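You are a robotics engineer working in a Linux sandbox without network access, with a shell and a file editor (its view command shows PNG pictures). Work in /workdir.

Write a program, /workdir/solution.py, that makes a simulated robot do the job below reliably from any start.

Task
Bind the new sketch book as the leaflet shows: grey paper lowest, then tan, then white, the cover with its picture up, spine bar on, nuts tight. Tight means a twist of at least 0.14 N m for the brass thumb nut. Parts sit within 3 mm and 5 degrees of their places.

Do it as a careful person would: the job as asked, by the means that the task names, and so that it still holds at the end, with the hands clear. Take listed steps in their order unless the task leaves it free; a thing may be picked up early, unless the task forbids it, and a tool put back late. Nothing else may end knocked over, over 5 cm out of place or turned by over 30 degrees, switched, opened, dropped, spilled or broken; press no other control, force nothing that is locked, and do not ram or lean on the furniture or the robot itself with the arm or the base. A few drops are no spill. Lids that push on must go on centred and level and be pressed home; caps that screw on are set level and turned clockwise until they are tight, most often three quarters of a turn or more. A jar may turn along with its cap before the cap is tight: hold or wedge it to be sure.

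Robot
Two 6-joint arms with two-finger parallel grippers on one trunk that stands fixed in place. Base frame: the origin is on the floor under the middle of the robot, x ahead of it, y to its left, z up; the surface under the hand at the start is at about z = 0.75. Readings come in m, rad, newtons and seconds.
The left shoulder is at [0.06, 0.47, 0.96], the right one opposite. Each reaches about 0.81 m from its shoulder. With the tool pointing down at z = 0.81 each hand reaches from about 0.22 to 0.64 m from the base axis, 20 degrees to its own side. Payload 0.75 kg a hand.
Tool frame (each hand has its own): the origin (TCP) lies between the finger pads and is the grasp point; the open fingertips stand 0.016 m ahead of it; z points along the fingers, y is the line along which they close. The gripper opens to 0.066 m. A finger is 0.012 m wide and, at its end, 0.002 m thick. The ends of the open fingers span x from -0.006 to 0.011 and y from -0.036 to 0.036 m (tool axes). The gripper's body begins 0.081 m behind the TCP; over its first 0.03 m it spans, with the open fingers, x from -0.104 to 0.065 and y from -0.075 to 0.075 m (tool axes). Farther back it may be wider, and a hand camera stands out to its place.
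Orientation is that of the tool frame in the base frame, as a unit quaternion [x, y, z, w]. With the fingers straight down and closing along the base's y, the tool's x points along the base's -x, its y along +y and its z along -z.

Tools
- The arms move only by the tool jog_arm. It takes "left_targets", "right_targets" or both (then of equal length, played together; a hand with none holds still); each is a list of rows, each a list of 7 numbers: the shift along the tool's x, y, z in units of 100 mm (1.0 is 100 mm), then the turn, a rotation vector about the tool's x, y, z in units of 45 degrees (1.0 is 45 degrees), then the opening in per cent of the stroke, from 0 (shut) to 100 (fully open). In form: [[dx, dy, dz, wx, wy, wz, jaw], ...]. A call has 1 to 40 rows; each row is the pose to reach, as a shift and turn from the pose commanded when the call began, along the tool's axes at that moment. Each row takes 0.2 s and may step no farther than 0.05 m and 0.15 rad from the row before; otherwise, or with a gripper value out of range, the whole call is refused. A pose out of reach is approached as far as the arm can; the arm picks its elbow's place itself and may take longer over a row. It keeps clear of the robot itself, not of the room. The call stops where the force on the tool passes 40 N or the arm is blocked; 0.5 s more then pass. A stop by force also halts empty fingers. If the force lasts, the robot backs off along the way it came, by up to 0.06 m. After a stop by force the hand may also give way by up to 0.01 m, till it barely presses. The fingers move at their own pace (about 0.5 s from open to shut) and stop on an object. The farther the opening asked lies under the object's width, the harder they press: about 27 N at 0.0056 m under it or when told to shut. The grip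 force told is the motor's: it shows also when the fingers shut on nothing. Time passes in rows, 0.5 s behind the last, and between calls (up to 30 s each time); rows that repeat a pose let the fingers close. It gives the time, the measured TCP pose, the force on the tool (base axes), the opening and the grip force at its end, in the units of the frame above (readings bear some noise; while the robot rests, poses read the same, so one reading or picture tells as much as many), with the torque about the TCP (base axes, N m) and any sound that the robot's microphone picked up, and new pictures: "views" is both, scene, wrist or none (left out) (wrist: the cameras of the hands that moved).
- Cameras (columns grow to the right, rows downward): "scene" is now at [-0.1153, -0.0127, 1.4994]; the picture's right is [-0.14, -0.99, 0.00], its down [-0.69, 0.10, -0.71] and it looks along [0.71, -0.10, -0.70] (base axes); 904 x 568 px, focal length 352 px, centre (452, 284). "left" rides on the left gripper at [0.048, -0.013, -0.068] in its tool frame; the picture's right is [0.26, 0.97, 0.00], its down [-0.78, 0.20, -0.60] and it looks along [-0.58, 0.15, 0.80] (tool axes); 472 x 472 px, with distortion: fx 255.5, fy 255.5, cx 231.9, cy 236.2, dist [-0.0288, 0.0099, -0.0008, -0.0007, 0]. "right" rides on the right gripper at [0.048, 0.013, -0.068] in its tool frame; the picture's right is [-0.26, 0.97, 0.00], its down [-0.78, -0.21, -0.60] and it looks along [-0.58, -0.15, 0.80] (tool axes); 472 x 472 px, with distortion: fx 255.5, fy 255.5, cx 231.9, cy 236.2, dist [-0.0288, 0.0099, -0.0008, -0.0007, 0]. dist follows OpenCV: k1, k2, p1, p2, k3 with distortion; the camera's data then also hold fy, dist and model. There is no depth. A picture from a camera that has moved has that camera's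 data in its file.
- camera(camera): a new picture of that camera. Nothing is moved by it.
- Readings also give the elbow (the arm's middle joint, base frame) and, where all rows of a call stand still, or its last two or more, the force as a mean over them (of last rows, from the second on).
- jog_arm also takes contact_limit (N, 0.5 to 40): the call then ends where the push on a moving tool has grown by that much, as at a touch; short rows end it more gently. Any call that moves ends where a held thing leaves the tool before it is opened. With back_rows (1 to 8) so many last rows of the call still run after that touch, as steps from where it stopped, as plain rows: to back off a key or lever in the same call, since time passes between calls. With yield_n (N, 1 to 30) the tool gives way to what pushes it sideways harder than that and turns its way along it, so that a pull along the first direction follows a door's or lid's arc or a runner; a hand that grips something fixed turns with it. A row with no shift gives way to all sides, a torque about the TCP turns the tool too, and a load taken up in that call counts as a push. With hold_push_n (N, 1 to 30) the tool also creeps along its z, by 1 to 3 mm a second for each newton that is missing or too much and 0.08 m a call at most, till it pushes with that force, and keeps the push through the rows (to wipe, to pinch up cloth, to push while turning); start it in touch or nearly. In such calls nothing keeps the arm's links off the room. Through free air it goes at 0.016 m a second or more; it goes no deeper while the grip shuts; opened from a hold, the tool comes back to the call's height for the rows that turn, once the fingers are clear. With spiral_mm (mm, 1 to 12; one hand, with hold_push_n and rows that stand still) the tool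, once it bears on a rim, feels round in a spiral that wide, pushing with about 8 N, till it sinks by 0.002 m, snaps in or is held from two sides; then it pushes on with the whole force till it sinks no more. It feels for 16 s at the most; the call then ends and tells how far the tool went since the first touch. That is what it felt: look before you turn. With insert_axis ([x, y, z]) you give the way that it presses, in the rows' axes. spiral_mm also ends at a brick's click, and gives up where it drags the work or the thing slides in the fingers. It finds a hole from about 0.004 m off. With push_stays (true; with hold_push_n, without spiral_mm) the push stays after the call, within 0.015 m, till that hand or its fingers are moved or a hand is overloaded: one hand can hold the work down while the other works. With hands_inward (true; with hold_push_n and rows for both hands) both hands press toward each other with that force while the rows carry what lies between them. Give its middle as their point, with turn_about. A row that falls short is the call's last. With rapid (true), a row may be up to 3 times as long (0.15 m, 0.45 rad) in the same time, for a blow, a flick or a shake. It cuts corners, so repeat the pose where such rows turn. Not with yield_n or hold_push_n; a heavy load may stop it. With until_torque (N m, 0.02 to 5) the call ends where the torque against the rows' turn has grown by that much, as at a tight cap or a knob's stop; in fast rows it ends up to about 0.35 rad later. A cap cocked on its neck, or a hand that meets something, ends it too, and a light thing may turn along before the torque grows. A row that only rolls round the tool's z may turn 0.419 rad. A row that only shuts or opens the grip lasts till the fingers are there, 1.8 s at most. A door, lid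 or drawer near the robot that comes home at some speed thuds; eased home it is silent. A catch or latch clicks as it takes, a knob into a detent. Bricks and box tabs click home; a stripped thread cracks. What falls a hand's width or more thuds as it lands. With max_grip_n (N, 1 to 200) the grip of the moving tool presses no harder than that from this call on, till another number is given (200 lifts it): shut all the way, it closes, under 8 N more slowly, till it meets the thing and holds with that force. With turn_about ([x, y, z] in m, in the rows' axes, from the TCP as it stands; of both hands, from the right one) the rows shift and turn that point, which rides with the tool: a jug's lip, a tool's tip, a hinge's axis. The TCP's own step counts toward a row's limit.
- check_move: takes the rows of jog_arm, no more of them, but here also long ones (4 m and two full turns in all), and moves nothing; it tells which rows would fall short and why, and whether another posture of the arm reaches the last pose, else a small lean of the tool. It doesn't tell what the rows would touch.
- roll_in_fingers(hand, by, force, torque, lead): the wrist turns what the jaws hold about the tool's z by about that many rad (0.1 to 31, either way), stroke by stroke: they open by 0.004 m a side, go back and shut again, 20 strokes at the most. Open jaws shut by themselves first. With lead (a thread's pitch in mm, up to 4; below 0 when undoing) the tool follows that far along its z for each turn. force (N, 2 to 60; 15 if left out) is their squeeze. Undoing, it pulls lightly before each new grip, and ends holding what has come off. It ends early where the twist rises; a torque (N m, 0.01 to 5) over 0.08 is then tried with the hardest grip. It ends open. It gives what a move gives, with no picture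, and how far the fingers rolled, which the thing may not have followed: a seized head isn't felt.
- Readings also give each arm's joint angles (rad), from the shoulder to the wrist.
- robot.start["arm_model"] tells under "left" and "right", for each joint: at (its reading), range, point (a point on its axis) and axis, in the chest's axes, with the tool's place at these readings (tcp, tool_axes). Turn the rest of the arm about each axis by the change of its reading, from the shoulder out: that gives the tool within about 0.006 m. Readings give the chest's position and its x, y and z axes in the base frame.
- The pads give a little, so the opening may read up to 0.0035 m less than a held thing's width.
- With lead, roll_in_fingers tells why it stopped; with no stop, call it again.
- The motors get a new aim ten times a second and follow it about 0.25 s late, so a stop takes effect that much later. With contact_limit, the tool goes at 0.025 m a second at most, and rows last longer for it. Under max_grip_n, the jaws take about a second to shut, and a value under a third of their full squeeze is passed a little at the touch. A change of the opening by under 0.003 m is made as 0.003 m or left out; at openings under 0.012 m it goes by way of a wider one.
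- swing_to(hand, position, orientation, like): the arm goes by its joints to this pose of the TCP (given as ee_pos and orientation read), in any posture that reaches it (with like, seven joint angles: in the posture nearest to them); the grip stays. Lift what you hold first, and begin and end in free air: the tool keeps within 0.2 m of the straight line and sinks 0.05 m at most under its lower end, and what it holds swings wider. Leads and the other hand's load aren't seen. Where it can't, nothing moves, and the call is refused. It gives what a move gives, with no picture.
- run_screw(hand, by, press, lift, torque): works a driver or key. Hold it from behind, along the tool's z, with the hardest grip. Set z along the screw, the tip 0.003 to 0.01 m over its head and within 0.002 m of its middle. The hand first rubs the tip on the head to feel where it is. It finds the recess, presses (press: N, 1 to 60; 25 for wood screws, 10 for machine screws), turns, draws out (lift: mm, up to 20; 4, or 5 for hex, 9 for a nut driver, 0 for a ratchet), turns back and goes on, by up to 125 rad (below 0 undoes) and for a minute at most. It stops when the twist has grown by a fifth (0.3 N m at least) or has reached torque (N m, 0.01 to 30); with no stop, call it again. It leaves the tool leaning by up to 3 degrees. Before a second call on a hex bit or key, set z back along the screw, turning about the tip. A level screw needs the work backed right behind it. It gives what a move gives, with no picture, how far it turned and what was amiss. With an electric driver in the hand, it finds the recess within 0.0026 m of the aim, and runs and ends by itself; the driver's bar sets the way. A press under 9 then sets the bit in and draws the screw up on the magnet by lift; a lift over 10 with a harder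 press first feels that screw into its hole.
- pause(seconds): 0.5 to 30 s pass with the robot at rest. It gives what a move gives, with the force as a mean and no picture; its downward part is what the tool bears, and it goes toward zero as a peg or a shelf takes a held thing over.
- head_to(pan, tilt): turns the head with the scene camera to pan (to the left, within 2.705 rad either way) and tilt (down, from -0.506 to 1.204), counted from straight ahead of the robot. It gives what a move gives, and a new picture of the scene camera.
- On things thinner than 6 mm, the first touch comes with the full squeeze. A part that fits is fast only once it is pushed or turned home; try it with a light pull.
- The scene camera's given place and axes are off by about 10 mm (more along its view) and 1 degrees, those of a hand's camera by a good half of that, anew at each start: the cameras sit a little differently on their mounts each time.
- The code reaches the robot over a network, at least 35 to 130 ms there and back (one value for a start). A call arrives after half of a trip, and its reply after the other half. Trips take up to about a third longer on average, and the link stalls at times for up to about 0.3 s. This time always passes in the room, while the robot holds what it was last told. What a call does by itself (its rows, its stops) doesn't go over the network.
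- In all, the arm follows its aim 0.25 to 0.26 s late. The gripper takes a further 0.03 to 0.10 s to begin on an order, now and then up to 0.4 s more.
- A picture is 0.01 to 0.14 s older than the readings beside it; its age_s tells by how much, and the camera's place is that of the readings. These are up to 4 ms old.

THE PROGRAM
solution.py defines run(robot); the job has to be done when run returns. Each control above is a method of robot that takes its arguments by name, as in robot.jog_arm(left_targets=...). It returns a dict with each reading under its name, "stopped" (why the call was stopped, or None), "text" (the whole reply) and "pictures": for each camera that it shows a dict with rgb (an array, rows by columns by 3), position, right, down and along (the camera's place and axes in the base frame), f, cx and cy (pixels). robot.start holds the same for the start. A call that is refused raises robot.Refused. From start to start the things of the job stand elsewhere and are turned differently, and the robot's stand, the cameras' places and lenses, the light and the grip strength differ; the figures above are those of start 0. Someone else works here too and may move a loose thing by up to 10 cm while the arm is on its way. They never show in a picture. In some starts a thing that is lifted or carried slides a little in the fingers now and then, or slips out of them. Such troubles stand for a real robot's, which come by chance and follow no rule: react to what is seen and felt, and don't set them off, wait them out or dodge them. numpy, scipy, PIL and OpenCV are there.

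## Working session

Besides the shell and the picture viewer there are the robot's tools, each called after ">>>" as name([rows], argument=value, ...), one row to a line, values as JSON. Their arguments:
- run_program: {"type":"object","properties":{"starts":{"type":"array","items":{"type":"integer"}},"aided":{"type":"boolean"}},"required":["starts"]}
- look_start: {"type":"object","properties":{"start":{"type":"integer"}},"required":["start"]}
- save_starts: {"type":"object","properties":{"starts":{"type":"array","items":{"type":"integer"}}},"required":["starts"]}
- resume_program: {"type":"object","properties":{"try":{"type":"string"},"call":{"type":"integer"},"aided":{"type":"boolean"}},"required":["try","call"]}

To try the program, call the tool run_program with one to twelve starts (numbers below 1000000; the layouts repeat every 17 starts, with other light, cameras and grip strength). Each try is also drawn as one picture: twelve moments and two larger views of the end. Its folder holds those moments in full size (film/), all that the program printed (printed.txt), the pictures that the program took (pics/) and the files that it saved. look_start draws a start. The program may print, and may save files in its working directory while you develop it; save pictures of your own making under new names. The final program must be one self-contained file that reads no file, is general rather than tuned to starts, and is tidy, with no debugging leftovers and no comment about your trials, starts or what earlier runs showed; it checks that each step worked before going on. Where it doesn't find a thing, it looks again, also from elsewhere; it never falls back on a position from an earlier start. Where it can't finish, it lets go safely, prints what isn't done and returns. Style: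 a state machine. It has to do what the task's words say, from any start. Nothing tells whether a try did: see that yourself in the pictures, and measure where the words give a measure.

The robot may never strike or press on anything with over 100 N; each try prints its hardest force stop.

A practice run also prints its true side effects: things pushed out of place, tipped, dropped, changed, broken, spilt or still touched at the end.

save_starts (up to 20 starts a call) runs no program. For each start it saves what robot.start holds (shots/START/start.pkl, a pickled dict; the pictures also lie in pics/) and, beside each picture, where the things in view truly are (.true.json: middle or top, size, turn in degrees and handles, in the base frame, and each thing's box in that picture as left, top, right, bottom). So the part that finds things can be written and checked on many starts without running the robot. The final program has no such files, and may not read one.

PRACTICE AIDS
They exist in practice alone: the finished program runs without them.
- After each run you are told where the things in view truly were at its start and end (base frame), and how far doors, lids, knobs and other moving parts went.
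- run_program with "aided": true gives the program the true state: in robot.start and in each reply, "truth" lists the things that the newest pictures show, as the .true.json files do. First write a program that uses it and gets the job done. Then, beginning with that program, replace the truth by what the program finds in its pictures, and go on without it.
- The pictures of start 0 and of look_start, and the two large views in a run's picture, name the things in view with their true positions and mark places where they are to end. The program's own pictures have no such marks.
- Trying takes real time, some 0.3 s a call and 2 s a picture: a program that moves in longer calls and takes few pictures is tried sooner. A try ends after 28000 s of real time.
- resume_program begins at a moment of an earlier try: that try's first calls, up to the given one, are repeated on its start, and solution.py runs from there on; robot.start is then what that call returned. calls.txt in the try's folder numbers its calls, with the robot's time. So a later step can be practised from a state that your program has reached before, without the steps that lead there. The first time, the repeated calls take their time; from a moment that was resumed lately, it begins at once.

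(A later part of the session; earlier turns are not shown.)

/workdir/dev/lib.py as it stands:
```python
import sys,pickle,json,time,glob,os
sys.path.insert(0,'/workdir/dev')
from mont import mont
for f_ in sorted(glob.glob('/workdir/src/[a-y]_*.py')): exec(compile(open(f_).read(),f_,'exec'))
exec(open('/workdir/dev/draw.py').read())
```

```bash
cd /workdir && cat src/e_hand.py
```

```text
# ------------------------------------------------------------------ the arms

UPPER_ARM, FOREARM, WRIST = np.array([0.05955, 0, 0.3]), 0.3, 0.1998
LOW = np.array([-3.0, -1.78, 0.06, -3.0, -1.80, -3.0])
HIGH = np.array([3.0, 1.20, 3.05, 3.0, 2.15, 3.0])
ADAPTATION = np.array([0.3, 0.5, 0.5, 0.2, 0.2, 0.2])
REACH = 0.588      # from the shoulder to the wrist, short of the stretched arm
STROKE = 0.066
FELL_SHORT = "out of reach"      # in the robot's reply
DOWN = turned(Y, 180)
WRIST_DOWN = np.array([0, 0, 1.5, 0, 1.5, 0])            # the posture for work from above
WRIST_LEVEL = np.array([0.7, 0, 2.0, 0, 0, 0])          # with the tool in the arm's plane
WRIST_UP = np.array([0.8, 0, 2.5, 1.0, -0.6, -0.6])      # the right arm's posture with a plate
BODY = [block((-0.3, 0.15), (-0.2, 0.2), (0, 1.7), DARK), block((-0.3, 0.13), (-0.56, 0.56), (0.8, 1.06), DARK)]


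class Trouble(Exception):
    """A step didn't work."""


def forward(q):
    """The tool's pose from the shoulder."""
    upper = rot(Z * q[0]) @ rot(Y * q[1])
    fore = upper @ rot(Y * q[2])
    R = fore @ rot(Z * q[3]) @ rot(Y * q[4]) @ rot(Z * q[5])
    return pose(upper @ UPPER_ARM + fore[:, 2] * FOREARM + R[:, 2] * WRIST, R)


def backward(T, near):
    """The joint angles for a pose from the shoulder, elbow up, or None."""
    w = T[:3, 3] - T[:3, 2] * WRIST
    upper, kink = norm(UPPER_ARM), math.atan2(UPPER_ARM[0], UPPER_ARM[2])
    cosine = (w @ w - upper ** 2 - FOREARM ** 2) / (2 * upper * FOREARM)
    if abs(cosine) > 0.995:
        return None
    bend = math.acos(cosine)
    waist = math.atan2(w[1], w[0])
    lift = (math.atan2(norm(w[:2]), w[2]) - kink
            - math.atan2(FOREARM * math.sin(bend), upper + FOREARM * cosine))
    M = (rot(Z * waist) @ rot(Y * (lift + bend + kink))).T @ T[:3, :3]
    both = [np.array([waist, lift, bend + kink, math.atan2(s * M[1, 2], s * M[0, 2]),
                      s * math.acos(np.clip(M[2, 2], -1, 1)), math.atan2(s * M[2, 1], -s * M[2, 0])])
            for s in (1, -1)]
    return min(both, key=lambda q: np.abs(q - near)[:5].sum())


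def loads(q):
    """Lever arms of the arm's weight at the shoulder, the elbow and the wrist."""
    wrist = forward(q)[:2, 2] @ [math.cos(q[0]), math.sin(q[0])]
    elbow = 0.3 * math.sin(q[1] + q[2]) + 0.06 * wrist
    return np.array([0.474 * math.sin(q[1] + 0.196) + elbow, elbow, wrist])


def dead_band(q):
    """By how much a resting joint's command exceeds its reading: the middle and half the width."""
    shoulder, elbow, _ = loads(q)
    return (np.array([0, -0.037 * shoulder - 0.003, -0.017 * elbow, 0, 0, 0]),
            np.array([0.0025, 0.005 + 0.024 * abs(shoulder), 0.003 + 0.008 * abs(elbow), 0.002, 0.003, 0.003]))


def between(A, B, step, turn):
    """Poses along the straight way from A to B, without A."""
    twist = to_twist(inv(A) @ B)
    n = max(1, math.ceil(max(norm(twist[:3]) / step, norm(twist[3:]) / turn)))
    return [A @ from_twist(twist * k / n) for k in range(1, n + 1)]


class Link:
    """The robot with its newest readings."""

    def __init__(self, robot):
        self.robot, self.now = robot, dict(robot.start)

    def call(self, name, **arguments):
        try:
            reply = getattr(self.robot, name)(**arguments)
        except self.robot.Refused as refusal:
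            raise Trouble(f"{name} was refused: {refusal}")
        self.now.update(reply)
        return reply

    def view(self, camera):
        return View(self.call("camera", camera=camera)["pictures"][camera])


class Hand:
    """One arm. It is moved in the board's frame and learns its own errors from its camera.

    The errors are a Kalman filter's state: the joints' offsets, their sag, the
    board's place and the camera's seat.
    """
    JOINTS, SAG, BOARD, SEAT = slice(0, 6), slice(6, 9), slice(9, 15), slice(15, 21)

    def __init__(self, link, side):
        self.link, self.side = link, side
        s = 1 if side == "left" else -1
        self.signs = np.array([-s, 1, 1, -s, 1, -s])
        self.shoulder = shifted(0.06, 0.47 * s, 0.96)
        along, right = np.array([-0.5764, 0.153 * s, 0.8027]), np.array([0.2562 * s, 0.9666, 0])
        self.seat = pose((0.0476, -0.0127 * s, -0.068), upright(np.c_[right, np.cross(along, right), along]))
        self.opening = self.width       # what the fingers are told with every move
        self.forget_command()
        self.start_afresh()

    def start_afresh(self):
        self.board, self.errors = np.eye(4), np.zeros(21)
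        self.lost = 0                   # pictures in a row in which it hasn't found the board
        self.doubt = np.diag(np.r_[np.array([0.5, 0.7, 0.7, 1.2, 1.2, 3.5, 0.5, 0.5, 0.3]) * DEG,
                                   0.015, 0.015, 0.003, np.array([0.15, 0.15, 1.2]) * DEG,
                                   0.004, 0.004, 0.006, np.full(3, 0.35 * DEG)] ** 2)

    # ---- where it is

    @property
    def angles(self):
        return np.array(self.link.now[self.side + "_joint angles"])[[0, 1, 3, 4, 5, 6]] * self.signs

    @property
    def width(self):
        return self.link.now[self.side + "_grip_width"]

    @property
    def jaw(self):
        return float(np.clip(self.opening / STROKE * 100, 0, 100))

    def holds(self, width, within=0.003):
        return (self.link.now[self.side + "_finger_force"] > 3
                and abs(self.width + 0.0007 - width) < min(within, width * 0.6))

    @property
    def twist(self):
        """The torque with which the tool turns something clockwise."""
        return -self.tool[:3, 2] @ self.link.now[self.side + "_torque"]

    def bent(self, q, errors):
        return errors[self.JOINTS] + np.insert(errors[self.SAG] * loads(q), [0, 2, 3], 0)

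    def root(self, errors):
        return inv(self.board @ from_twist(errors[self.BOARD])) @ self.shoulder

    def tool_at(self, q, errors):
        return self.root(errors) @ forward(q + self.bent(q, errors))

    @property
    def tool(self):
        return self.tool_at(self.angles, self.errors)

    @property
    def mount(self):
        return self.seat @ from_twist(self.errors[self.SEAT])

    @property
    def camera(self):
        return self.tool @ self.mount

    def solve(self, T, near=WRIST_DOWN, roll=None):
        """The readings at which the tool truly has the pose T (but for its roll, if given), or None."""
        q = backward(inv(self.root(self.errors)) @ T, near)
        if q is None:
            return None
        q = q - self.bent(q, self.errors)
        q[5] = (q[5] + math.pi) % (2 * math.pi) - math.pi if roll is None else roll
        return q if (q > LOW).all() and (q < HIGH).all() else None

    def stretch(self, T):
        """How far the wrist is from the shoulder with the tool at T."""
        return norm(T[:3, 3] - T[:3, 2] * WRIST - self.root(self.errors)[:3, 3])

    def within_reach(self, T):
        """The pose T, leaning back towards the shoulder as far as the arm needs."""
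        axis = unit(np.cross(T[:3, 3] - self.root(self.errors)[:3, 3], Z))
        leaning = (pose(T[:3, 3], rot(axis * degrees * DEG) @ T[:3, :3]) for degrees in range(45))
        return next((U for U in leaning if self.stretch(U) < REACH), T)

    def outwards(self, place):
        """The heading from the shoulder to a place, in degrees."""
        x, y = place[:2] - self.root(self.errors)[:2, 3]
        return math.atan2(y, x) / DEG

    def fits(self, T, obstacles, width, near=WRIST_DOWN):
        """Whether the arm reaches T in about this posture, and the hand has room there."""
        q = self.solve(T, near)
        if self.stretch(T) > REACH or q is None or np.minimum(q - LOW, HIGH - q)[3:].min() < 0.3:
            return False
        points = apply(T, hand_skin(width))
        return all(solid.distance(points).min() > 0.0015 for solid in obstacles)

    # ---- what it sees

    def look(self):
        view = self.link.view(self.side)
        view.pose = self.camera
        for finger in placed(inv(self.mount), Finger.pair(self.width)):
            corners = finger.corners[:, :2] / np.maximum(finger.corners[:, 2:], 0.004) * view.focal + view.centre
            tip = corners[:2].mean(0)
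            outline = np.vstack([corners, tip + 4 * (corners[[2, 5]] - tip)])
            cv2.fillConvexPoly(view.mask, cv2.convexHull(outline.astype(np.int32)), 1)
        view.mask = cv2.dilate(view.mask, np.ones((9, 9), np.uint8))
        return view

    def _slopes(self, predict):
        T = predict(self.errors)
        return T, np.array([to_twist(inv(T) @ predict(self.errors + 1e-5 * e)) / 1e-5 for e in np.eye(21)]).T

    def _learn(self, view, model, others, predict, samples, least):
        """Locates a model whose pose in the camera's frame depends on the errors, and updates these."""
        guess, J = self._slopes(predict)
        noise = spread(0.0003, 0.05) ** 2
        fit = locate(view, model, others, guess, np.linalg.cholesky(2 * J @ self.doubt @ J.T + 5 * noise), samples)
        if fit.share < least or fit.count < 40:
            return None
        before, information = self.errors.copy(), fit.information @ inv(np.eye(6) + noise @ fit.information)
        for _ in range(2):
            T, J = self._slopes(predict)
            doubt = inv(inv(self.doubt) + J.T @ information @ J)
            miss = to_twist(inv(T) @ fit.place) + J @ (self.errors - before)
            self.errors = before + doubt @ J.T @ information @ miss
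        self.doubt = doubt
        return fit

    def learn_seat(self, view, scenery):
        """Finds the camera's seat from the fingers' edges."""
        mask, view.mask = view.mask, np.zeros_like(view.mask)
        fit = self._learn(view, Finger.pair(self.width), placed(inv(view.pose), scenery),
                          lambda errors: inv(self.seat @ from_twist(errors[self.SEAT])), 3000, 0.6)
        view.mask = mask
        return fit is not None

    def learn_place(self, view, model, scenery, samples=600):
        """Finds the hand's true pose from a picture of things whose place on the board is known."""
        q, camera, doubt = self.angles, view.pose, self.doubt.copy()

        def predict(errors):
            return inv(self.tool_at(q, errors) @ self.seat @ from_twist(errors[self.SEAT])) @ camera

        for samples, least in ((samples, 0.4), (4000, 0.55)):
            fit = self._learn(view, placed(inv(camera), model), placed(inv(camera), scenery), predict, samples, least)
            if fit:
                view.pose, self.lost = camera @ inv(fit.place), 0
                return
            self.doubt_board(0.01)
        self.doubt = doubt
        self.lost += 1

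    def doubt_board(self, shift):
        """Allows for the loose board having been pushed."""
        self.doubt[self.BOARD, self.BOARD] += np.diag([shift, shift, 0, 0, 0, 2 * shift]) ** 2

    # ---- how it moves

    def row(self, q):
        """A joint command as a row, which counts from the last command."""
        twist = to_twist(inv(forward(self.command)) @ forward(q))
        return [*map(float, twist * np.repeat([10, 4 / math.pi], 3)), self.jaw]

    def allowed(self, poses):
        """Whether the robot would come down to all these poses. It keeps the arm well clear of its own body."""
        path = [self.solve(T, self.angles) for T in poses]
        if any(q is None for q in path):
            return False
        rows = [self.row(q + sum(dead_band(q))) for q in path]
        return "every row is in reach" in self.link.call("check_move", **{self.side + "_targets": rows})["text"]

    def play(self, commands):
        """Sends joint commands as rows. Returns why the move was stopped or fell short, or None."""
        path = [self.command]
        for q in commands:
            for n in itertools.count(1):
                leg = np.linspace(path[-1], q, n + 1)
                steps = np.array([to_twist(inv(forward(a)) @ forward(b)) for a, b in zip(leg, leg[1:])])
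                if max(norm(steps[:, :3], axis=1).max() / 0.045, norm(steps[:, 3:], axis=1).max() / 0.135,
                       np.abs(leg[1] - leg[0]).max() / 0.2) <= 1:
                    break
            path += list(leg[1:])
        amiss = None
        for first in range(1, len(path), 40):
            chunk = path[first:first + 40]
            reply = self.link.call("jog_arm", **{self.side + "_targets": [self.row(q) for q in chunk]})
            self.doubt[self.JOINTS, self.JOINTS] += np.diag(
                np.minimum(np.abs(chunk[-1] - self.command), 0.1) * 0.02) ** 2
            self.command = chunk[-1]
            if reply["stopped"] or FELL_SHORT in reply["text"]:
                self.forget_command()
                amiss = reply["stopped"] or FELL_SHORT
            if reply["stopped"]:
                break
        return amiss

    def forget_command(self):
        """Reckons the robot's command anew from the readings, after the robot has changed it by itself."""
        self.command = self.angles + dead_band(self.angles)[0]
        self.long_moves = 0
        self.slack = np.zeros((2, 6))      # what each joint needs beyond its dead band, going down and going up

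    def drive(self, path):
        """Goes through joint angles, with each command set beyond the joint's friction."""
        travel = np.ptp([self.angles, *path], axis=0)
        self.slack *= np.exp(-travel / 0.3)
        commands, last, lead, way = [], self.angles, self.command - self.angles, np.zeros(6, int)
        for q in path:
            moves = np.abs(q - last) > 0.0014
            way = np.where(moves, np.sign(q - last), way).astype(int)
            middle, half = dead_band(q)
            lead = np.where(way == 0, lead, middle + way * half + np.where(way > 0, *self.slack[::-1]))
            last = np.where(moves, q, last)
            commands.append(last + lead)
        amiss = self.play(commands)
        if amiss:
            return amiss
        short = (last - self.angles) * (way != 0)
        if np.abs(short).max() > 0.1:
            self.forget_command()
        elif travel.max() > 0.15:
            self.long_moves += 1
            drift = short * max(0.15, 1 / (self.long_moves + 0.3))
            self.command, short = self.command - drift, short - drift
        self.slack = np.clip(self.slack + short * np.where([way < 0, way > 0], ADAPTATION, 0.2), -0.015, 0.015)
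        return None

    def plan(self, poses, step, whole=True):
        path = [self.angles]
        for here, goal in zip([self.tool, *poses], poses):
            for T in between(here, goal, step, step * 3.3):
                q = self.solve(T, path[-1])
                if q is None and whole:
                    raise Trouble(f"the {self.side} hand can't reach {np.round(T[:3, 3], 3)}")
                path += [] if q is None else [q]
        return path[1:]

    def swing(self, T):
        """Moves the tool straight to T, while the last joint takes the way that its range leaves."""
        here, path, end = self.tool, [self.angles], self.solve(T)
        if end is None:
            raise Trouble(f"the {self.side} hand can't reach {np.round(T[:3, 3], 3)}")
        bend = unit(np.cross(here[:3, 2], T[:3, 2])) * math.acos(np.clip(here[:3, 2] @ T[:3, 2], -1, 1))
        way = T[:3, 3] - here[:3, 3]
        n = math.ceil(max(norm(way) / 0.035, (norm(bend) + abs(end[5] - path[0][5])) / 0.12, 1))
        for s in np.arange(1, n + 1) / n:
            U = pose(here[:3, 3] + s * way, rot(s * bend) @ here[:3, :3])
            q = self.solve(U, WRIST_DOWN, (1 - s) * path[0][5] + s * end[5])
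            path += [] if q is None else [q]
        self.go(path[1:])

    def route(self, goal, obstacles, load=None):
        """Goes to other joint angles by a way that has room. `load`: points of what it holds, in the tool's frame."""
        def room(q):
            T = self.tool_at(q, self.errors)
            own = clearance(obstacles, apply(T, hand_skin(self.width)[::7]))
            return own if load is None else min(own, clearance(obstacles + body, apply(T, load)))

        if goal is None:
            raise Trouble(f"the {self.side} arm has no posture for where it is to go")
        body, rng = placed(inv(self.board), BODY), np.random.default_rng(0)
        least = min(0.04, 0.8 * room(self.angles), 0.8 * room(goal))
        for scatter in np.linspace(0, 1, 400):
            via = np.clip((self.angles + goal) / 2 + scatter * rng.normal(size=6) * [0.4, 0.5, 0.6, 1, 1, 1], LOW, HIGH)
            path = np.vstack([np.linspace(self.angles, via, 13)[1:], np.linspace(via, goal, 13)[1:]])
            if all(room(q) > least for q in path):
                say('route', self.angles.round(1), via.round(1), goal.round(1), 'room %.0f scatter %.2f' % (least * 1000, scatter))
                self.go(path if scatter else [goal])
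                break
        if np.abs(self.angles - goal).max() > 0.3:
            raise Trouble(f"the {self.side} arm finds no way into its next posture")

    def slide(self, T):
        """Moves the tool to T with its y across the arm's plane, so that the wrist can pass its straight position."""
        root, path = self.root(self.errors), []
        for U in between(self.tool, T, 0.008, 0.05):
            across = unit(np.cross(root[:3, 2], (U - root)[:3, 3]))
            side = unit(np.cross(across, U[:3, 2]))
            path.append(self.solve(pose(U[:3, 3], np.c_[side, across, np.cross(side, across)]), WRIST_LEVEL))
        if any(q is None for q in path):
            raise Trouble(f"the {self.side} hand can't reach {np.round(T[:3, 3], 3)}")
        self.go(path)

    def go(self, path):
        amiss = self.drive(path)
        if amiss not in (None, FELL_SHORT):
            raise Trouble(f"the {self.side} arm was stopped: {amiss}")

    def move(self, *poses, step=0.035):
        """Moves the tool along straight lines through poses."""
        self.go(self.plan(poses, step))

    def withdraw(self, *poses, step=0.02):
        """As move, but only as far as the arm reaches."""
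        self.go(self.plan(poses, step, whole=False))

    def settle(self, T, within=0.001, tries=3):
        """Corrects the pose until the tool is at T."""
        for _ in range(tries):
            miss = to_twist(inv(self.tool) @ T)
            if norm(miss[:3]) < within and norm(miss[3:]) < 8 * within:
                return
            self.move(T, step=0.01)

    def lower(self, T, within, tries=4):
        """Comes down to T and corrects the pose sideways, but never upwards."""
        for _ in range(tries):
            self.move(shifted(z=np.clip(self.tool[2, 3] - T[2, 3], -0.002, 0)) @ T, step=0.008)
            miss = (self.tool - T)[:3, 3]
            if norm(miss[:2]) < within and -0.004 < miss[2] < 0.002:
                return

    def lean_down(self, shoulder, elbow, rows=1):
        """Sets two resting joints' commands, in halves of their dead bands, so that the hand doesn't creep upwards."""
        command, (middle, half) = self.command.copy(), dead_band(self.angles)
        command[1:3] = (self.angles + middle)[1:3] + half[1:3] * [shoulder, elbow]
        self.play([command] * rows)

    def roll(self, angle, step=0.4):
        """Turns the last joint alone."""
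        n = math.ceil(abs(angle) / step)
        rows = [[0, 0, 0, 0, 0, float(angle * k / n * 4 / math.pi), self.jaw] for k in range(1, n + 1)]
        self.command = self.command + [0, 0, 0, 0, 0, angle]
        if self.link.call("jog_arm", **{self.side + "_targets": rows})["stopped"]:
            self.forget_command()

    def grip(self, opening, rows=3):
        self.opening = opening
        self.play([self.command] * rows)
```

```bash
cd /workdir && cat src/d_model.py src/g_bench.py; cat dev/x16.py dev/x15.py dev/res.sh dev/mk.sh dev/z_debug.py
```

```text
# ------------------------------------------------------------------ the kit
# The board's frame: origin on the board's top under the middle of the jig,
# x away from the robot, y towards the posts, z up.

WOOD, BEECH, WALNUT = (165, 148, 112), (160, 122, 88), (120, 82, 65)
DARK, BRASS, RUBBER = (50, 50, 56), (150, 115, 30), (45, 45, 45)

TABLE_Z, BACK_Z, WALL_Z, TIP_Z = -0.012, 0.027, 0.0315, 0.060
POST_X, POST_Y, POST_R, HOLE_R = (-0.047, 0.0, 0.047), 0.081, 0.0024, 0.0033
RACK_X, RACK_Z, SLOTS_Y = -0.010, 0.005, (-0.205, -0.250, -0.2935, -0.340)
RACK_PLAY = spread([0.002, 0.002, 0.003], [1, 0.7, 0.7])

BOARD = [
    block((-0.170, 0.350), (-0.385, 0.315), (TABLE_Z, 0), WOOD),
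    block((-0.0762, 0.0762), (-0.0494, 0.1033), (0, 0.024), BEECH),
    block((-0.0763, 0.0763), (0.0955, 0.1037), (0.024, WALL_Z), BEECH),
    *(block((s * 0.0685, s * 0.0763), (-0.048, 0.1037), (0.024, WALL_Z), BEECH) for s in (-1, 1)),
    *(block((x - 0.005, x + 0.005), (0.150, 0.200), (0, 0.010), BEECH) for x in (-0.034, 0.014)),
]
TABLE = block((-0.20, 0.60), (-1.2, 0.6), (-0.04, TABLE_Z), (155, 162, 165))
LEAFLET = Solid(shifted(0.155, -0.035) @ turned(Y, 23.5) @ shifted(0.001, 0, 0.145),
                (0.002, 0.42, 0.29), (195, 195, 198))
SURROUNDINGS = [
    TABLE, LEAFLET,
    *(block((x - 0.0067, x + 0.0067), (-0.3535, -0.1915), (0, 0.031), WALNUT) for x in (-0.0335, 0.0135)),
    # the jig's inner faces lie in shadow
    block((-0.0684, 0.0684), (0.0952, 0.0954), (0.024, WALL_Z), DARK),
    *(block((s * 0.0682, s * 0.0684), (-0.048, 0.0954), (0.024, WALL_Z), DARK) for s in (-1, 1)),
    block((-0.0684, 0.0684), (-0.048, 0.0954), (0.024, 0.0242), DARK),
]
BACK_COVER = block((-0.0675, 0.0675), (-0.095, 0.095), (0.024, BACK_Z), DARK)


def posts(low, high, places=POST_X):
    return [Solid(shifted(x, POST_Y, (low + high) / 2), (2 * POST_R, 2 * POST_R, high - low), BRASS, True)
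            for x in places]


@dataclass
class Part:
    """A flat part with three holes. Its frame: origin under the middle hole, z up, x along the holes."""
    name: str
    size: tuple
    colour: tuple
    hole_y: float              # of the holes, from the part's middle
    grip: tuple = ()           # of the fingers on a plate: how far from its edge, and y from its holes

    @property
    def solid(self):
        holes = tuple((x, self.hole_y, HOLE_R) for x in POST_X)
        return Solid(shifted(0, -self.hole_y, self.size[2] / 2), self.size, self.colour, holes=holes)

    @property
    def corner(self):
        """Where the free end meets the edge that is to be nearest to the robot."""
        return np.array([-self.size[0] / 2, -self.hole_y - self.size[1] / 2])

    @property
    def flipped(self):
        """The part turned over in its place, with its holes where they were."""
        return shifted(z=self.size[2]) @ turned(Y, 180)

    def hold_at(self, place, degrees):
        """The tool's pose that holds a plate by its faces. At 0 degrees the fingers point towards the holes."""
        return shifted(*place, self.size[2] / 2) @ turned(Z, degrees) @ pose(R=np.c_[-X, Z, Y])

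    @property
    def hold(self):
        """The hold with which a plate goes onto the posts."""
        return self.hold_at((self.corner[0] + self.grip[0], self.grip[1]), -63)

    def makeshift_holds(self):
        """Holds along the two edges at the corner, from where the fingers can slide to the proper one."""
        for edge, inwards in ((X, 0), (Y, -90)):
            for along, turn in itertools.product(np.arange(0.015, edge @ self.size - 0.01, 0.02), range(-45, 46, 15)):
                T = self.hold_at(self.corner + along * edge[:2], inwards + turn) @ shifted(z=0.008)
                tips = apply(T, 0.016 * Z)[:2] - self.corner
                if min(*tips, *(self.size[:2] - tips)) > 0.012:
                    yield T

    def face(self):
        """A grid of points over the part."""
        axes = [np.linspace(-length / 2, length / 2, 9) for length in self.size[:2]]
        return apply(self.solid.place, np.stack(np.meshgrid(*axes, 0), -1).reshape(-1, 3))

    def in_rack(self, slot_y):
        above_foot = self.size[1] / 2 - self.hole_y
        return shifted(RACK_X, slot_y - self.size[2] / 2, RACK_Z + above_foot) @ turned(X, -90)


GREY = Part("grey paper", (0.131, 0.186, 0.005), (130, 132, 140), 0.079, (0.016, -0.125))
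TAN = Part("tan paper", (0.131, 0.186, 0.005), (170, 138, 88), 0.079, (0.016, -0.125))
WHITE = Part("white paper", (0.131, 0.186, 0.005), (195, 195, 193), 0.079, (0.016, -0.125))
COVER = Part("front cover", (0.135, 0.190, 0.003), DARK, 0.081, (0.036, -0.126))
BAR = Part("spine bar", (0.135, 0.024, 0.008), WALNUT, 0.0)
PICTURE = block((-0.0357, 0.0357), (-0.1435, -0.0434), (0.003, 0.0034), (190, 200, 210))    # in the cover's frame
PLATES = (GREY, TAN, WHITE, COVER)
PARTS = (*PLATES, BAR)

# The nut's frame: origin in its middle, z towards its closed top.
NUT = [Solid(shifted(z=0.0021), (0.0198, 0.0198, 0.0076), BRASS, True, ((0, 0, 0.0094),)),
       Solid(shifted(z=-0.00385), (0.0128, 0.0128, 0.0043), BRASS, True, ((0, 0, 0.0028),))]
NUT_RESTS = {0: 0.006, 40: 0.009, 85: 0.010, 180: 0.006}    # how a nut can lie: its lean -> height of its middle


class Finger:
    """One finger in the tool's frame, as a convex solid with three edges that show well."""
    CORNERS = np.array([[0.0092, 0, 0.016], [-0.0006, 0, 0.016], [-0.0189, 0.0049, -0.035],
                        [0.0092, 0.002, 0.016], [0.0149, 0.0139, -0.012], [0.0200, 0.0246, -0.037],
                        [0.0200, 0.0051, -0.037], [-0.0189, 0.0246, -0.035]])
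    round, colour = False, RUBBER

    def __init__(self, corners):
        self.corners = corners

    @classmethod
    def pair(cls, width):
        return [cls((cls.CORNERS + [0, width / 2, 0]) * [1, side, 1]) for side in (-1, 1)]

    def at(self, T):
        return Finger(apply(T, self.corners))

    def hit(self, rays):
        planes = ConvexHull(self.corners).equations
        towards = rays @ planes[:, :3].T + 1e-12
        reach = -planes[:, 3] / towards
        depth = np.where(towards < 0, reach, 0).max(1)
        depth[depth > np.where(towards > 0, reach, np.inf).min(1)] = np.inf
        return depth, np.zeros_like(rays)

    def outline(self, eye, step=0.0005):
        points, ways = [], []
        for a, b in self.corners[[[0, 1], [1, 2], [3, 4]]]:
            s = np.arange(2 * step, norm(b - a) - 2 * step, step)
            points.append(a + s[:, None] * unit(b - a))
            ways.append(np.tile(unit(b - a) * step, (len(s), 1)))
        return np.vstack(points), np.vstack(ways), np.zeros(sum(map(len, points)), bool)


@functools.cache
def hand_skin(width):
    """Points on the outside of the fingers, the camera, the gripper's body and the wrist, in the tool's frame."""
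    share = np.linspace(0, 1, 12)[:, None]
    points = [a + share * (b - a) for finger in Finger.pair(width)
              for a, b in itertools.combinations(finger.corners, 2)]
    for x, y, z in (((-0.025, 0.025), width / 2 + 0.03, (-0.055, -0.045)),
                    ((-0.03, 0.03), width / 2 + 0.04, (-0.081, -0.06)),
                    ((0.03, 0.065), 0.03, (-0.111, -0.057)), ((-0.04, 0.04), 0.075, (-0.111, -0.081)),
                    ((-0.108, 0), 0.04, (-0.17, -0.078)), ((-0.14, -0.11), 0.04, (-0.18, -0.10)),
                    ((-0.04, 0.04), 0.04, (-0.24, -0.111))):
        axes = [np.linspace(low, high, 2 + int((high - low) / 0.012)) for low, high in (x, (-y, y), z)]
        points.append(np.stack(np.meshgrid(*axes), -1).reshape(-1, 3))
    return np.vstack(points)


# ------------------------------------------------------------------ the work

SEATED_Z, ON_TIP_Z = 0.0596, 0.0643    # of a nut's middle: about to bear on the bar, and just set on its post


class Bench:
    """What is known of the work: where things are, and how far the book has got."""

    def __init__(self):
        self.book = np.eye(4)      # the back cover's pose
        self.rack = {part.name: part.in_rack(y) for part, y in zip(PLATES, SLOTS_Y)}    # the plates that stand there
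        self.stack = [BACK_COVER]  # the book's parts so far, lowest first, in the book's frame
        self.spots = []            # where loose nuts were last seen
        self.heights = {}          # posts that bear a nut: x -> the nut's height
        self.firm = Counter()      # post -> strokes in which its nut has taken the full twist
        self.post = None           # the post that is being worked on

    @property
    def part(self):
        """The flat part that comes next; None when all are on."""
        return (*PARTS, None)[len(self.stack) - 1]

    @property
    def stack_z(self):
        return BACK_Z + sum(part.size[2] for part in PARTS[:len(self.stack) - 1])

    @property
    def free_posts(self):
        return [x for x in POST_X if x not in self.heights]

    def on_post(self, x, height):
        return self.book @ shifted(x, POST_Y, height)

    # ---- solids in the book's frame

    def tips(self):
        return posts(max(self.stack_z, TIP_Z - 0.012), TIP_Z - 0.0005, self.free_posts)

    def picture(self):
        """The cover's picture, once the cover lies on the book."""
        return [PICTURE.at(cover.place @ inv(COVER.solid.place)) for cover in self.stack[len(PLATES):len(PLATES) + 1]]

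    def nuts(self):
        """The nuts on the posts that aren't being worked on."""
        return [solid.at(shifted(x, POST_Y, z)) for x, z in self.heights.items() if x != self.post for solid in NUT]

    def surface(self):
        """What shows of the book from above and can't swivel on the posts unseen."""
        return self.stack[-1:] + self.tips() + (self.picture() if self.part else self.nuts())

    # ---- solids in the board's frame

    def rack_solids(self, but=None):
        return [part.solid.at(self.rack[part.name]) for part in PLATES if part.name in self.rack and part is not but]

    def movable(self, but=None):
        book = self.stack + self.picture() + posts(BACK_Z, TIP_Z - 0.001) + self.nuts()
        return placed(self.book, book) + self.rack_solids(but)

    def scenery(self, but=None):
        return BOARD + SURROUNDINGS + self.movable(but)

    def obstacles(self, but=None):
        """The scenery with the loose nuts, but for the one at a place."""
        others = [p for p in self.spots if but is None or norm(p[:2] - but[:2]) > 0.015]
        return self.scenery() + [Solid(pose(p), (0.022, 0.022, 0.022), BRASS, True) for p in others]

    def off_ground(self, T, width, gap=0.002):
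        """The tool's pose T, raised as far as the fingertips need to stay off what is under them."""
        tips = apply(T, np.vstack([finger.corners[:2] for w in (width, min(width, 0.02)) for finger in Finger.pair(w)]))
        return shifted(z=max(0, (ground(self.scenery(), tips[:, :2]) + gap - tips[:, 2]).max())) @ T

    def hidden(self, spot, eye):
        """The share of a nut at a spot that the scenery hides from an eye."""
        rays = spot + 0.009 * np.array([X, -X, Y, -Y]) - 0.002 * Z - eye
        return np.mean(cast(placed(pose(-eye), self.scenery()), rays, Z)[0] < 1)

    # ---- measuring; `extra` are further solids in the picture

    def bearings(self, hand, samples=600, extra=(), landmarks=(), trust_book=True):
        """A picture from a hand, which also corrects the hand's idea of where it is."""
        view, book = hand.look(), placed(self.book, self.surface()) if trust_book else []
        hand.learn_place(view, BOARD + book + list(landmarks), SURROUNDINGS + self.movable() + list(extra), samples)
        say('   not placed') if hand.lost else None
        return view

    def loose_nuts(self, view):
        """Where a picture shows nuts that aren't on the posts."""
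        return [p for p in spot_nuts(view, self.scenery())
                if all(norm(p[:2] - self.on_post(x, 0)[:2, 3]) > (0.011 if x in self.heights else 0.005)
                       for x in POST_X)]

    def fit_book(self, view, model, others, searches, play, spacing):
        """The best fit of some of the book's solids in ever wider searches. But for play, it slides along y only."""
        others, fits = BOARD + SURROUNDINGS + self.rack_solids() + others, []
        for doubt, samples in searches:
            sigma = adjoint(shifted(0, POST_Y)) @ spread([0.001 * play, doubt, 0], [0, 0, 0.5 * play])
            fits.append(find(view, model, others, self.book, sigma, samples, spacing))
            if fits[-1].share > 0.6:
                break
        return max(fits, key=lambda fit: fit.merit)

    def find_book(self, view, extra=(), play=1.0):
        """Measures the book's pose by its top and its posts."""
        others = placed(self.book, self.stack[:-1]) + list(extra)
        fit = self.fit_book(view, self.surface(), others, ((0.002, 600), (0.015, 3000)), play, 5)
        if fit.share > 0.3:
            self.book = fit.place
        say('book', tw(self.book), round(fit.share, 2))

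    def follow_book(self, view, extra):
        """Corrects the book's pose where a hand may have dragged it a little."""
        fit = self.fit_book(view, self.surface(), placed(self.book, self.stack[:-1]) + extra, ((0.0015, 300),), 0, 4)
        say('follow', tw(inv(self.book) @ fit.place), round(fit.share, 2), fit.count)
        if fit.share > 0.65:
            self.book = fit.place

    def find_posts(self, view, extra=()):
        """Measures the book's pose by the tips of its posts."""
        others = placed(self.book, self.stack) + list(extra)
        fit = self.fit_book(view, self.tips(), others, ((0.001, 300), (0.005, 2000)), 0.75, 3)
        if fit.share > 0.4:
            self.book = fit.place
        say('posts', tw(self.book), round(fit.share, 2))


def afresh(job,n):
    """job state for a resumed try with n plates on the book and the next one fallen"""
    for part in PLATES[:n]: job.stack.append(part.solid.at(shifted(0,POST_Y,job.stack_z)))
    job.rack={p.name:p.in_rack(SLOTS_Y[s]) for p,s in list(zip(PLATES,(1,3,0,2)))[n+1:]}
def run(robot):
    job=Job(robot); DBG['link']=job.link; truth_hook(); DBG['show']=()
    t=job.link.call('camera',camera='scene')['truth']; c={x['name'][:4]:np.array(x['centre']) for x in t}
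    n=[norm((c.get(p.name[:4],c['back'])-c['back'])[:2])<0.01 for p in PLATES].index(False); afresh(job,n)
    job.find_board(); job.survey(); job.surveyed=True
    hand=job.right
    save_state(job,'find_plate')
    ns=[]
    for h,T in ((job.right,shifted(-0.13,-0.14,0.28)),(job.right,shifted(-0.13,-0.25,0.28)),(job.right,shifted(-0.14,-0.2,0.26)@turned(Z,50))):
        h.move(h.within_reach(T@DOWN)); v=job.bearings(h,4000); ns.append(v)
    job.right.go([job.right.solve(shifted(-0.13,-0.45,0.30)@DOWN)])
    job.travel(job.left.within_reach(shifted(-0.12,0.04,0.22)@turned(Z,-70)@DOWN),STROKE); ns.append(job.bearings(job.left,4000))
    r=job.link.call('camera',camera='scene')
    t=[x for x in r.get('truth',[]) if x['name'][:4]==job.part.name[:4]]
    print(job.part.name,[(x['centre'],x['yaw'],x['tilt']) for x in t])
    pickle.dump(dict(state=state_of(job),truth=r.get('truth'),views=[dict(rgb=v.rgb,focal=v.focal,centre=v.centre,dist=v.dist,pose=v.pose,mask=v.mask) for v in ns]),open('fallen.pkl','wb'))
    dump()
FORCE=True
def run(robot):
    job=Job(robot); DBG['link']=job.link; truth_hook(); DBG['show']=()
    rng=np.random.default_rng(int(abs(robot.start['left_ee_pos'][0]*1e4+robot.start['right_ee_pos'][1]*1e7)))
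    which,row=PLATES[rng.integers(4)],rng.integers(4,14)
    def look_round():
        job.held=None
        hand=job.right; hand.opening=STROKE
        hand.go([hand.solve(shifted(-0.13,-0.16,0.30)@DOWN)])
        save_state(job,'find_plate')
        ns=[]
        for h,T in ((job.right,shifted(-0.13,-0.14,0.28)),(job.right,shifted(-0.13,-0.25,0.28)),(job.right,shifted(-0.14,-0.2,0.26)@turned(Z,50))):
            h.move(h.within_reach(T@DOWN)); v=job.bearings(h,4000); ns.append(v)
        job.right.go([job.right.solve(shifted(-0.13,-0.45,0.30)@DOWN)])
        for T in (shifted(-0.12,0.04,0.22)@turned(Z,-70),):
            job.travel(job.left.within_reach(T@DOWN),STROKE); ns.append(job.bearings(job.left,4000))
        r=job.link.call('camera',camera='scene')
        t=[x for x in r.get('truth',[]) if x['name'][:4]==job.part.name[:4]]
        print(job.part.name,[(x['centre'],x['yaw'],x['tilt']) for x in t])
        pickle.dump(dict(state=state_of(job),truth=r.get('truth'),views=[dict(rgb=v.rgb,focal=v.focal,centre=v.centre,dist=v.dist,pose=v.pose,mask=v.mask) for v in ns]),open('fallen.pkl','wb'))
    def carry_plate():
        if FORCE and job.part is which:
            hand=job.right
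            path=hand.plan([shifted(-0.01,-0.12,LIFT)@turned(X,-70)@job.held,OVER_BOOK@job.held],0.025)[:row]
            rows=[hand.row(q+dead_band(q)[0]) for q in path]
            for r in rows[-3:]: r[-1]=20.
            job.link.call('jog_arm',right_targets=rows); hand.opening=0.013; hand.forget_command(); job.link.call('pause',seconds=1.0)
            print('row',row); return look_round
        try: return Job.carry_plate(job)
        except Trouble as t: print(t); return look_round
    job.carry_plate=carry_plate; DBG['until']=('find_bar',)
    global debug_stop
    debug_stop=lambda s: s.__name__=='find_bar'
    try: job.run()
    finally: dump()
#!/bin/bash
# res.sh RUN CALL [FROM] [UNTIL] [MAXN]
cd /workdir; python dev/embed.py $1 $2; echo "FROM='$3'; UNTIL='$4'.split(','); MAXN=${5:-999}" >> dev/st.py; dev/mk.sh dev/z_debug.py dev/st.py dev/x3.py
#!/bin/bash
cd /workdir; cat src/[a-y]_*.py "$@" > solution.py; python dev/lint.py; python -c "exec(open('solution.py').read())"
import pickle,time,os
np.set_printoptions(precision=4,suppress=True,linewidth=170)
def tw(T):
    t=to_twist(T); return '[%s | %s]'%(' '.join('%.1f'%x for x in t[:3]*1000),' '.join('%.1f'%x for x in t[3:]/DEG))
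DBG=dict(n=0,fits=[],link=None,moves=[])
_view=Link.view
def view_(self,camera):
    v=_view(self,camera); DBG['n']+=1; v.n=DBG['n']; v.cam=camera; DBG['link']=self
    pickle.dump(dict(rgb=v.rgb,focal=v.focal,centre=v.centre,dist=v.dist,pose=v.pose),open('v%03d.pkl'%v.n,'wb')); return v
Link.view=view_
_call=Link.call
def call_(self,name,**kw):
    DBG['calls']=DBG.get('calls',0)+1
    r=_call(self,name,**kw)
    if r.get('stopped'): say('   STOPPED',name,r['stopped'])
    if name=='jog_arm' and 'out of reach' in r['text']: say('   SHORT',[l[:170] for l in r['text'].split('\n') if 'out of reach' in l])
    if 'sound' in r['text'] or 'heard' in r['text']: say('   SOUND',[l for l in r['text'].split('\n') if 'sound' in l or 'heard' in l])
    return r
Link.call=call_
_locate=locate
def plain(s): return (s.corners,) if isinstance(s,Finger) else (s.place,s.size,s.colour,s.round,s.holes)
def locate(view,model,others,guess,sigma,*a,**k):
    fit=_locate(view,model,others,guess,sigma,*a,**k)
    n=getattr(view,'n',0)
    if not hasattr(view,'saved'):
        view.saved=True; pickle.dump(dict(rgb=view.rgb,focal=view.focal,centre=view.centre,dist=view.dist,pose=view.pose),open('v%03d.pkl'%n,'wb'))
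    DBG['fits'].append(dict(n=n,model=[plain(s) for s in model],others=[plain(s) for s in others],guess=guess,sigma=sigma,pose=view.pose,place=fit.place.copy(),share=fit.share,mask=np.packbits(view.mask),a=a,k=k))
    if True: (print if DBG.get('verbose',False) else DBG.setdefault('log',[]).append)('    fit %d v%d %s %d solids share %.2f n %d cost %.1f moved %s'%(len(DBG['fits'])-1,n,getattr(view,'cam','')[:1],len(model),fit.share,fit.count,fit.cost,tw(inv(guess)@fit.place)))
    return fit
_play=Hand.play
def play_(self,commands):
    q0,c0=self.angles,self.command.copy(); r=_play(self,commands)
    DBG['moves'].append(dict(side=self.side,q0=q0,c0=c0,q=self.angles,c=self.command.copy(),n=len(commands),t=self.link.now['time_s'],w=self.width)); return r
Hand.play=play_
def dump():
    open('log.txt','w').write('\n'.join(DBG.get('log',[]))+'\n')
    pickle.dump(DBG.get('truths',{}),open('truths.pkl','wb')); pickle.dump(DBG['fits'],open('fits.pkl','wb')); pickle.dump(DBG['moves'],open('moves.pkl','wb'))
def say(*a): DBG.setdefault('log',[]).append(' '.join(map(str,('[%d %.0fs]'%(DBG.get('calls',0),DBG['link'].now['time_s'] if DBG['link'] else 0),*a))))
def debug_stop(state):
    DBG['nstates']=DBG.get('nstates',0)+1
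    if state.__name__ in DBG.get('until',()) or DBG['nstates']>=DBG.get('maxn',9999):
        save_state(state.__self__,state.__name__); return True
def report(self,what):
    h,n=self.left,self.link.now
    say('  ',what,'tip',((inv(self.on_post(self.post,0))@h.tool@shifted(z=0.016))[:3,3]*1000).round(1),'lean %.1f'%lean(h.tool@DOWN),'j6 %.2f'%h.angles[5],'w %.1f'%(h.width*1000),n['left_finger_force'],'F',n['left_wrist_force'],'Tz %.2f'%np.dot(n['left_torque'],-h.tool[:3,2]))
def state_of(job):
    return dict(book=job.book,rack=job.rack,stack=[plain(p) for p in job.stack],held=job.held,hands={h.side:{k:v for k,v in h.__dict__.items() if k!='link'} for h in(job.left,job.right)},extra={k:v for k,v in job.__dict__.items() if k not in('link','left','right','book','rack','stack','held') and not callable(v)})
def restore(job,s):
    job.book,job.rack,job.held=s['book'],s['rack'],s['held']; job.stack=[Solid(*t) for t in s['stack']]
    job.__dict__.update(s['extra'])
    for h in(job.left,job.right): h.__dict__.update(s['hands'][h.side])
def save_state(job,name):
    pickle.dump((state_of(job),name),open('state%03d.pkl'%DBG.get('calls',0),'wb'))
def truth_hook():
    call=Link.call
    def c2(self,name,**kw):
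        r=call(self,name,**kw)
        if name=='camera' and r.get('truth') and DBG.get('truth',True):
            DBG.setdefault('truths',{})[DBG['n']+1]=r['truth']
            say('     truth',' '.join('%s%s y%s t%s'%(x['name'][:4],x['centre'],x['yaw'],x['tilt']) for x in r['truth'] if x['name'][:4] in DBG.get('show',('bras','back','spin'))))
        return r
    Link.call=c2
```

```bash
cd /workdir && cat dev/x2.py dev/x3.py dev/embed.py dev/p9.py dev/p1.py; ls runs | tail -40; ls runs/072_start117 | head -30; grep "==" runs/069_start117/log.txt 2>/dev/null | head
```

```text
def run(robot):
    job=Job(robot); DBG['link']=job.link; truth_hook()
    try: job.run()
    finally: dump()
def run(robot):
    job=Job(robot); DBG['link']=job.link; restore(job,STATE); truth_hook(); DBG['until']=UNTIL; DBG['maxn']=MAXN
    job.find_board=getattr(job,FROM or STATE_NAME)
    try: job.run()
    finally: dump()
# embed.py RUN CALL -> dev/st.py
import sys,glob,base64,zlib
d=sorted(glob.glob('/workdir/runs/%s*'%sys.argv[1]))[0]; n=int(sys.argv[2])
open('/workdir/dev/st.py','w').write("import base64,zlib\nSTATE,STATE_NAME=pickle.loads(zlib.decompress(base64.b64decode(%r)))\nDBG['calls']=%d\n"%(base64.b64encode(zlib.compress(open(d+'/state%03d.pkl'%n,'rb').read())).decode(),n))
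exec(open('/workdir/dev/p1.py').read())
from multiprocessing import Pool
def one(case):
    job,vs,tr=load(case); out=[]; part=job.part; hand=job.right
    global say,tw
    say=lambda *a: out.append('    '+' '.join(map(str,a)))
    for guess in FALLS:
        T=spot_plate([vs[0],vs[2]],job.scenery(),job.part,guess)
        if T is not None: break
    txt='%s %s %s'%(case,job.part.name,tr[1:])
    if T is not None:
        txt+=' yaw %.0f lean %.0f err %.0f'%(heading(T),lean(T),norm((T@job.part.solid.place)[:3,3]-tr[0])*1000)
        if part is COVER and not shows_picture(vs[0],T): T=T@part.flipped
        job.loose=T; del out[:-1]; t=time.time()
        s=list(itertools.islice(job.scoops(),1)); txt+=' t %.0f'%(time.time()-t)
        if s:
            hold,G,w,near=s[0]
            def setq(q): job.link.now=dict(job.link.now,**{'right_joint angles':np.insert(q*hand.signs,2,0)})
            hand.go=lambda path: setq(path[-1])
            setq(hand.solve(shifted(-0.14,-0.2,0.28)@turned(Z,50)@DOWN))
            try:
                t=time.time(); hand.route(hand.solve(shifted(z=0.08)@G@shifted(z=-0.04),near),job.scenery()+[part.solid.at(T)]); txt+=' t %.0f'%(time.time()-t)
                setq(near); hand.withdraw(shifted(z=max(0.1,0.1-apply(G@inv(hold),part.face())[:,2].min()))@G,step=0.008); job.held=hold; O=job.scenery()+LEFT_ROOM+placed(inv(hand.board),BODY); say('who',[(int(np.argmin(d))-len(O),round(min(d)*1000)) for d in ([o.distance(apply(hand.tool,p)).min() for o in O] for p in (hand_skin(0.005),apply(inv(hold),part.face())))],hand.tool[:3,3])
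                job.link.now['left_joint angles']=np.insert(job.left.solve(ASIDE)*job.left.signs,2,0); job.watch_from=lambda T:0; hand.holds=lambda *a:True
                job.raise_plate()
                job.link.now['left_joint angles']=np.insert(job.left.solve(ASIDE)*job.left.signs,2,0)
                hand.grip=lambda *a:say('standing',hand.angles.round(1)); hand.holds=lambda *a:True; job.link.now["right_finger_force"]=0; job.link.now["right_wrist_force"]=0
                job.regrip_plate(); job.raise_plate()
            except Trouble as e: say('TROUBLE',e)
    return '\n'.join([txt]+out)
if __name__=='__main__':
    with Pool(2) as p:
        for t in p.map(one,[c for c in CASES if len(sys.argv)<2 or c in sys.argv]): print(t.replace('np.float64',''))
exec(open('/workdir/dev/lib.py').read())
def say(*a): print('   ',*a)
CASES=['072_start117','073_start122','074_start125','075_start82','076_start11']+['071_start%d'%k for k in range(12)]
class FakeLink:
    now={'left_grip_width':0.066,'right_grip_width':0.066,'left_joint angles':[0.9,0.4,0,1.2,0,1.5,0.9],'right_joint angles':[0.3,0.2,0,1.4,0,1.5,0.3]}
def load(case):
    p=pickle.load(open('/workdir/runs/%s/fallen.pkl'%case,'rb')); s=p['state']
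    job=Job.__new__(Job); job.link=FakeLink(); job.left,job.right=Hand(job.link,'left'),Hand(job.link,'right')
    job.book,job.rack,job.held=s['book'],s['rack'],s['held']; job.stack=[Solid(*t) for t in s['stack']]; job.__dict__.update(s['extra'])
    for h in(job.left,job.right): h.__dict__.update(s['hands'][h.side])
    vs=[]
    for d in p['views']:
        v=View.__new__(View); v.__dict__.update(d); v._blurred={}; vs.append(v)
    t={x['name'][:4]:x for x in p['truth']}
    tr=t.get(job.part.name[:4]); org=np.array(t['bind']['centre'])-[0.09,-0.035,0.011]
    return job,vs,tr and (np.array(tr['centre'])-org,tr['yaw']+90,tr['tilt'])
068_start115
068_start116
069_start117
069_start118
069_start119
069_start120
069_start121
069_start122
069_start123
069_start124
069_start125
069_start126
069_start127
069_start128
070_start11
070_start117
070_start122
070_start125
070_start2
070_start82
071_start0
071_start1
071_start10
071_start11
071_start2
071_start3
071_start4
071_start5
071_start6
071_start7
071_start8
071_start9
072_start117
073_start122
074_start125
075_start82
076_start11
077_start0
077_start3
reg
calls.txt
fallen.pkl
film
film.png
fits.pkl
log.txt
moves.pkl
pics
printed.txt
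solution.py
state021.pkl
truths.pkl
v001.pkl
v002.pkl
v003.pkl
v004.pkl
v005.pkl
v006.pkl
v007.pkl
v008.pkl
v009.pkl
v010.pkl
v011.pkl
v012.pkl
v013.pkl
```

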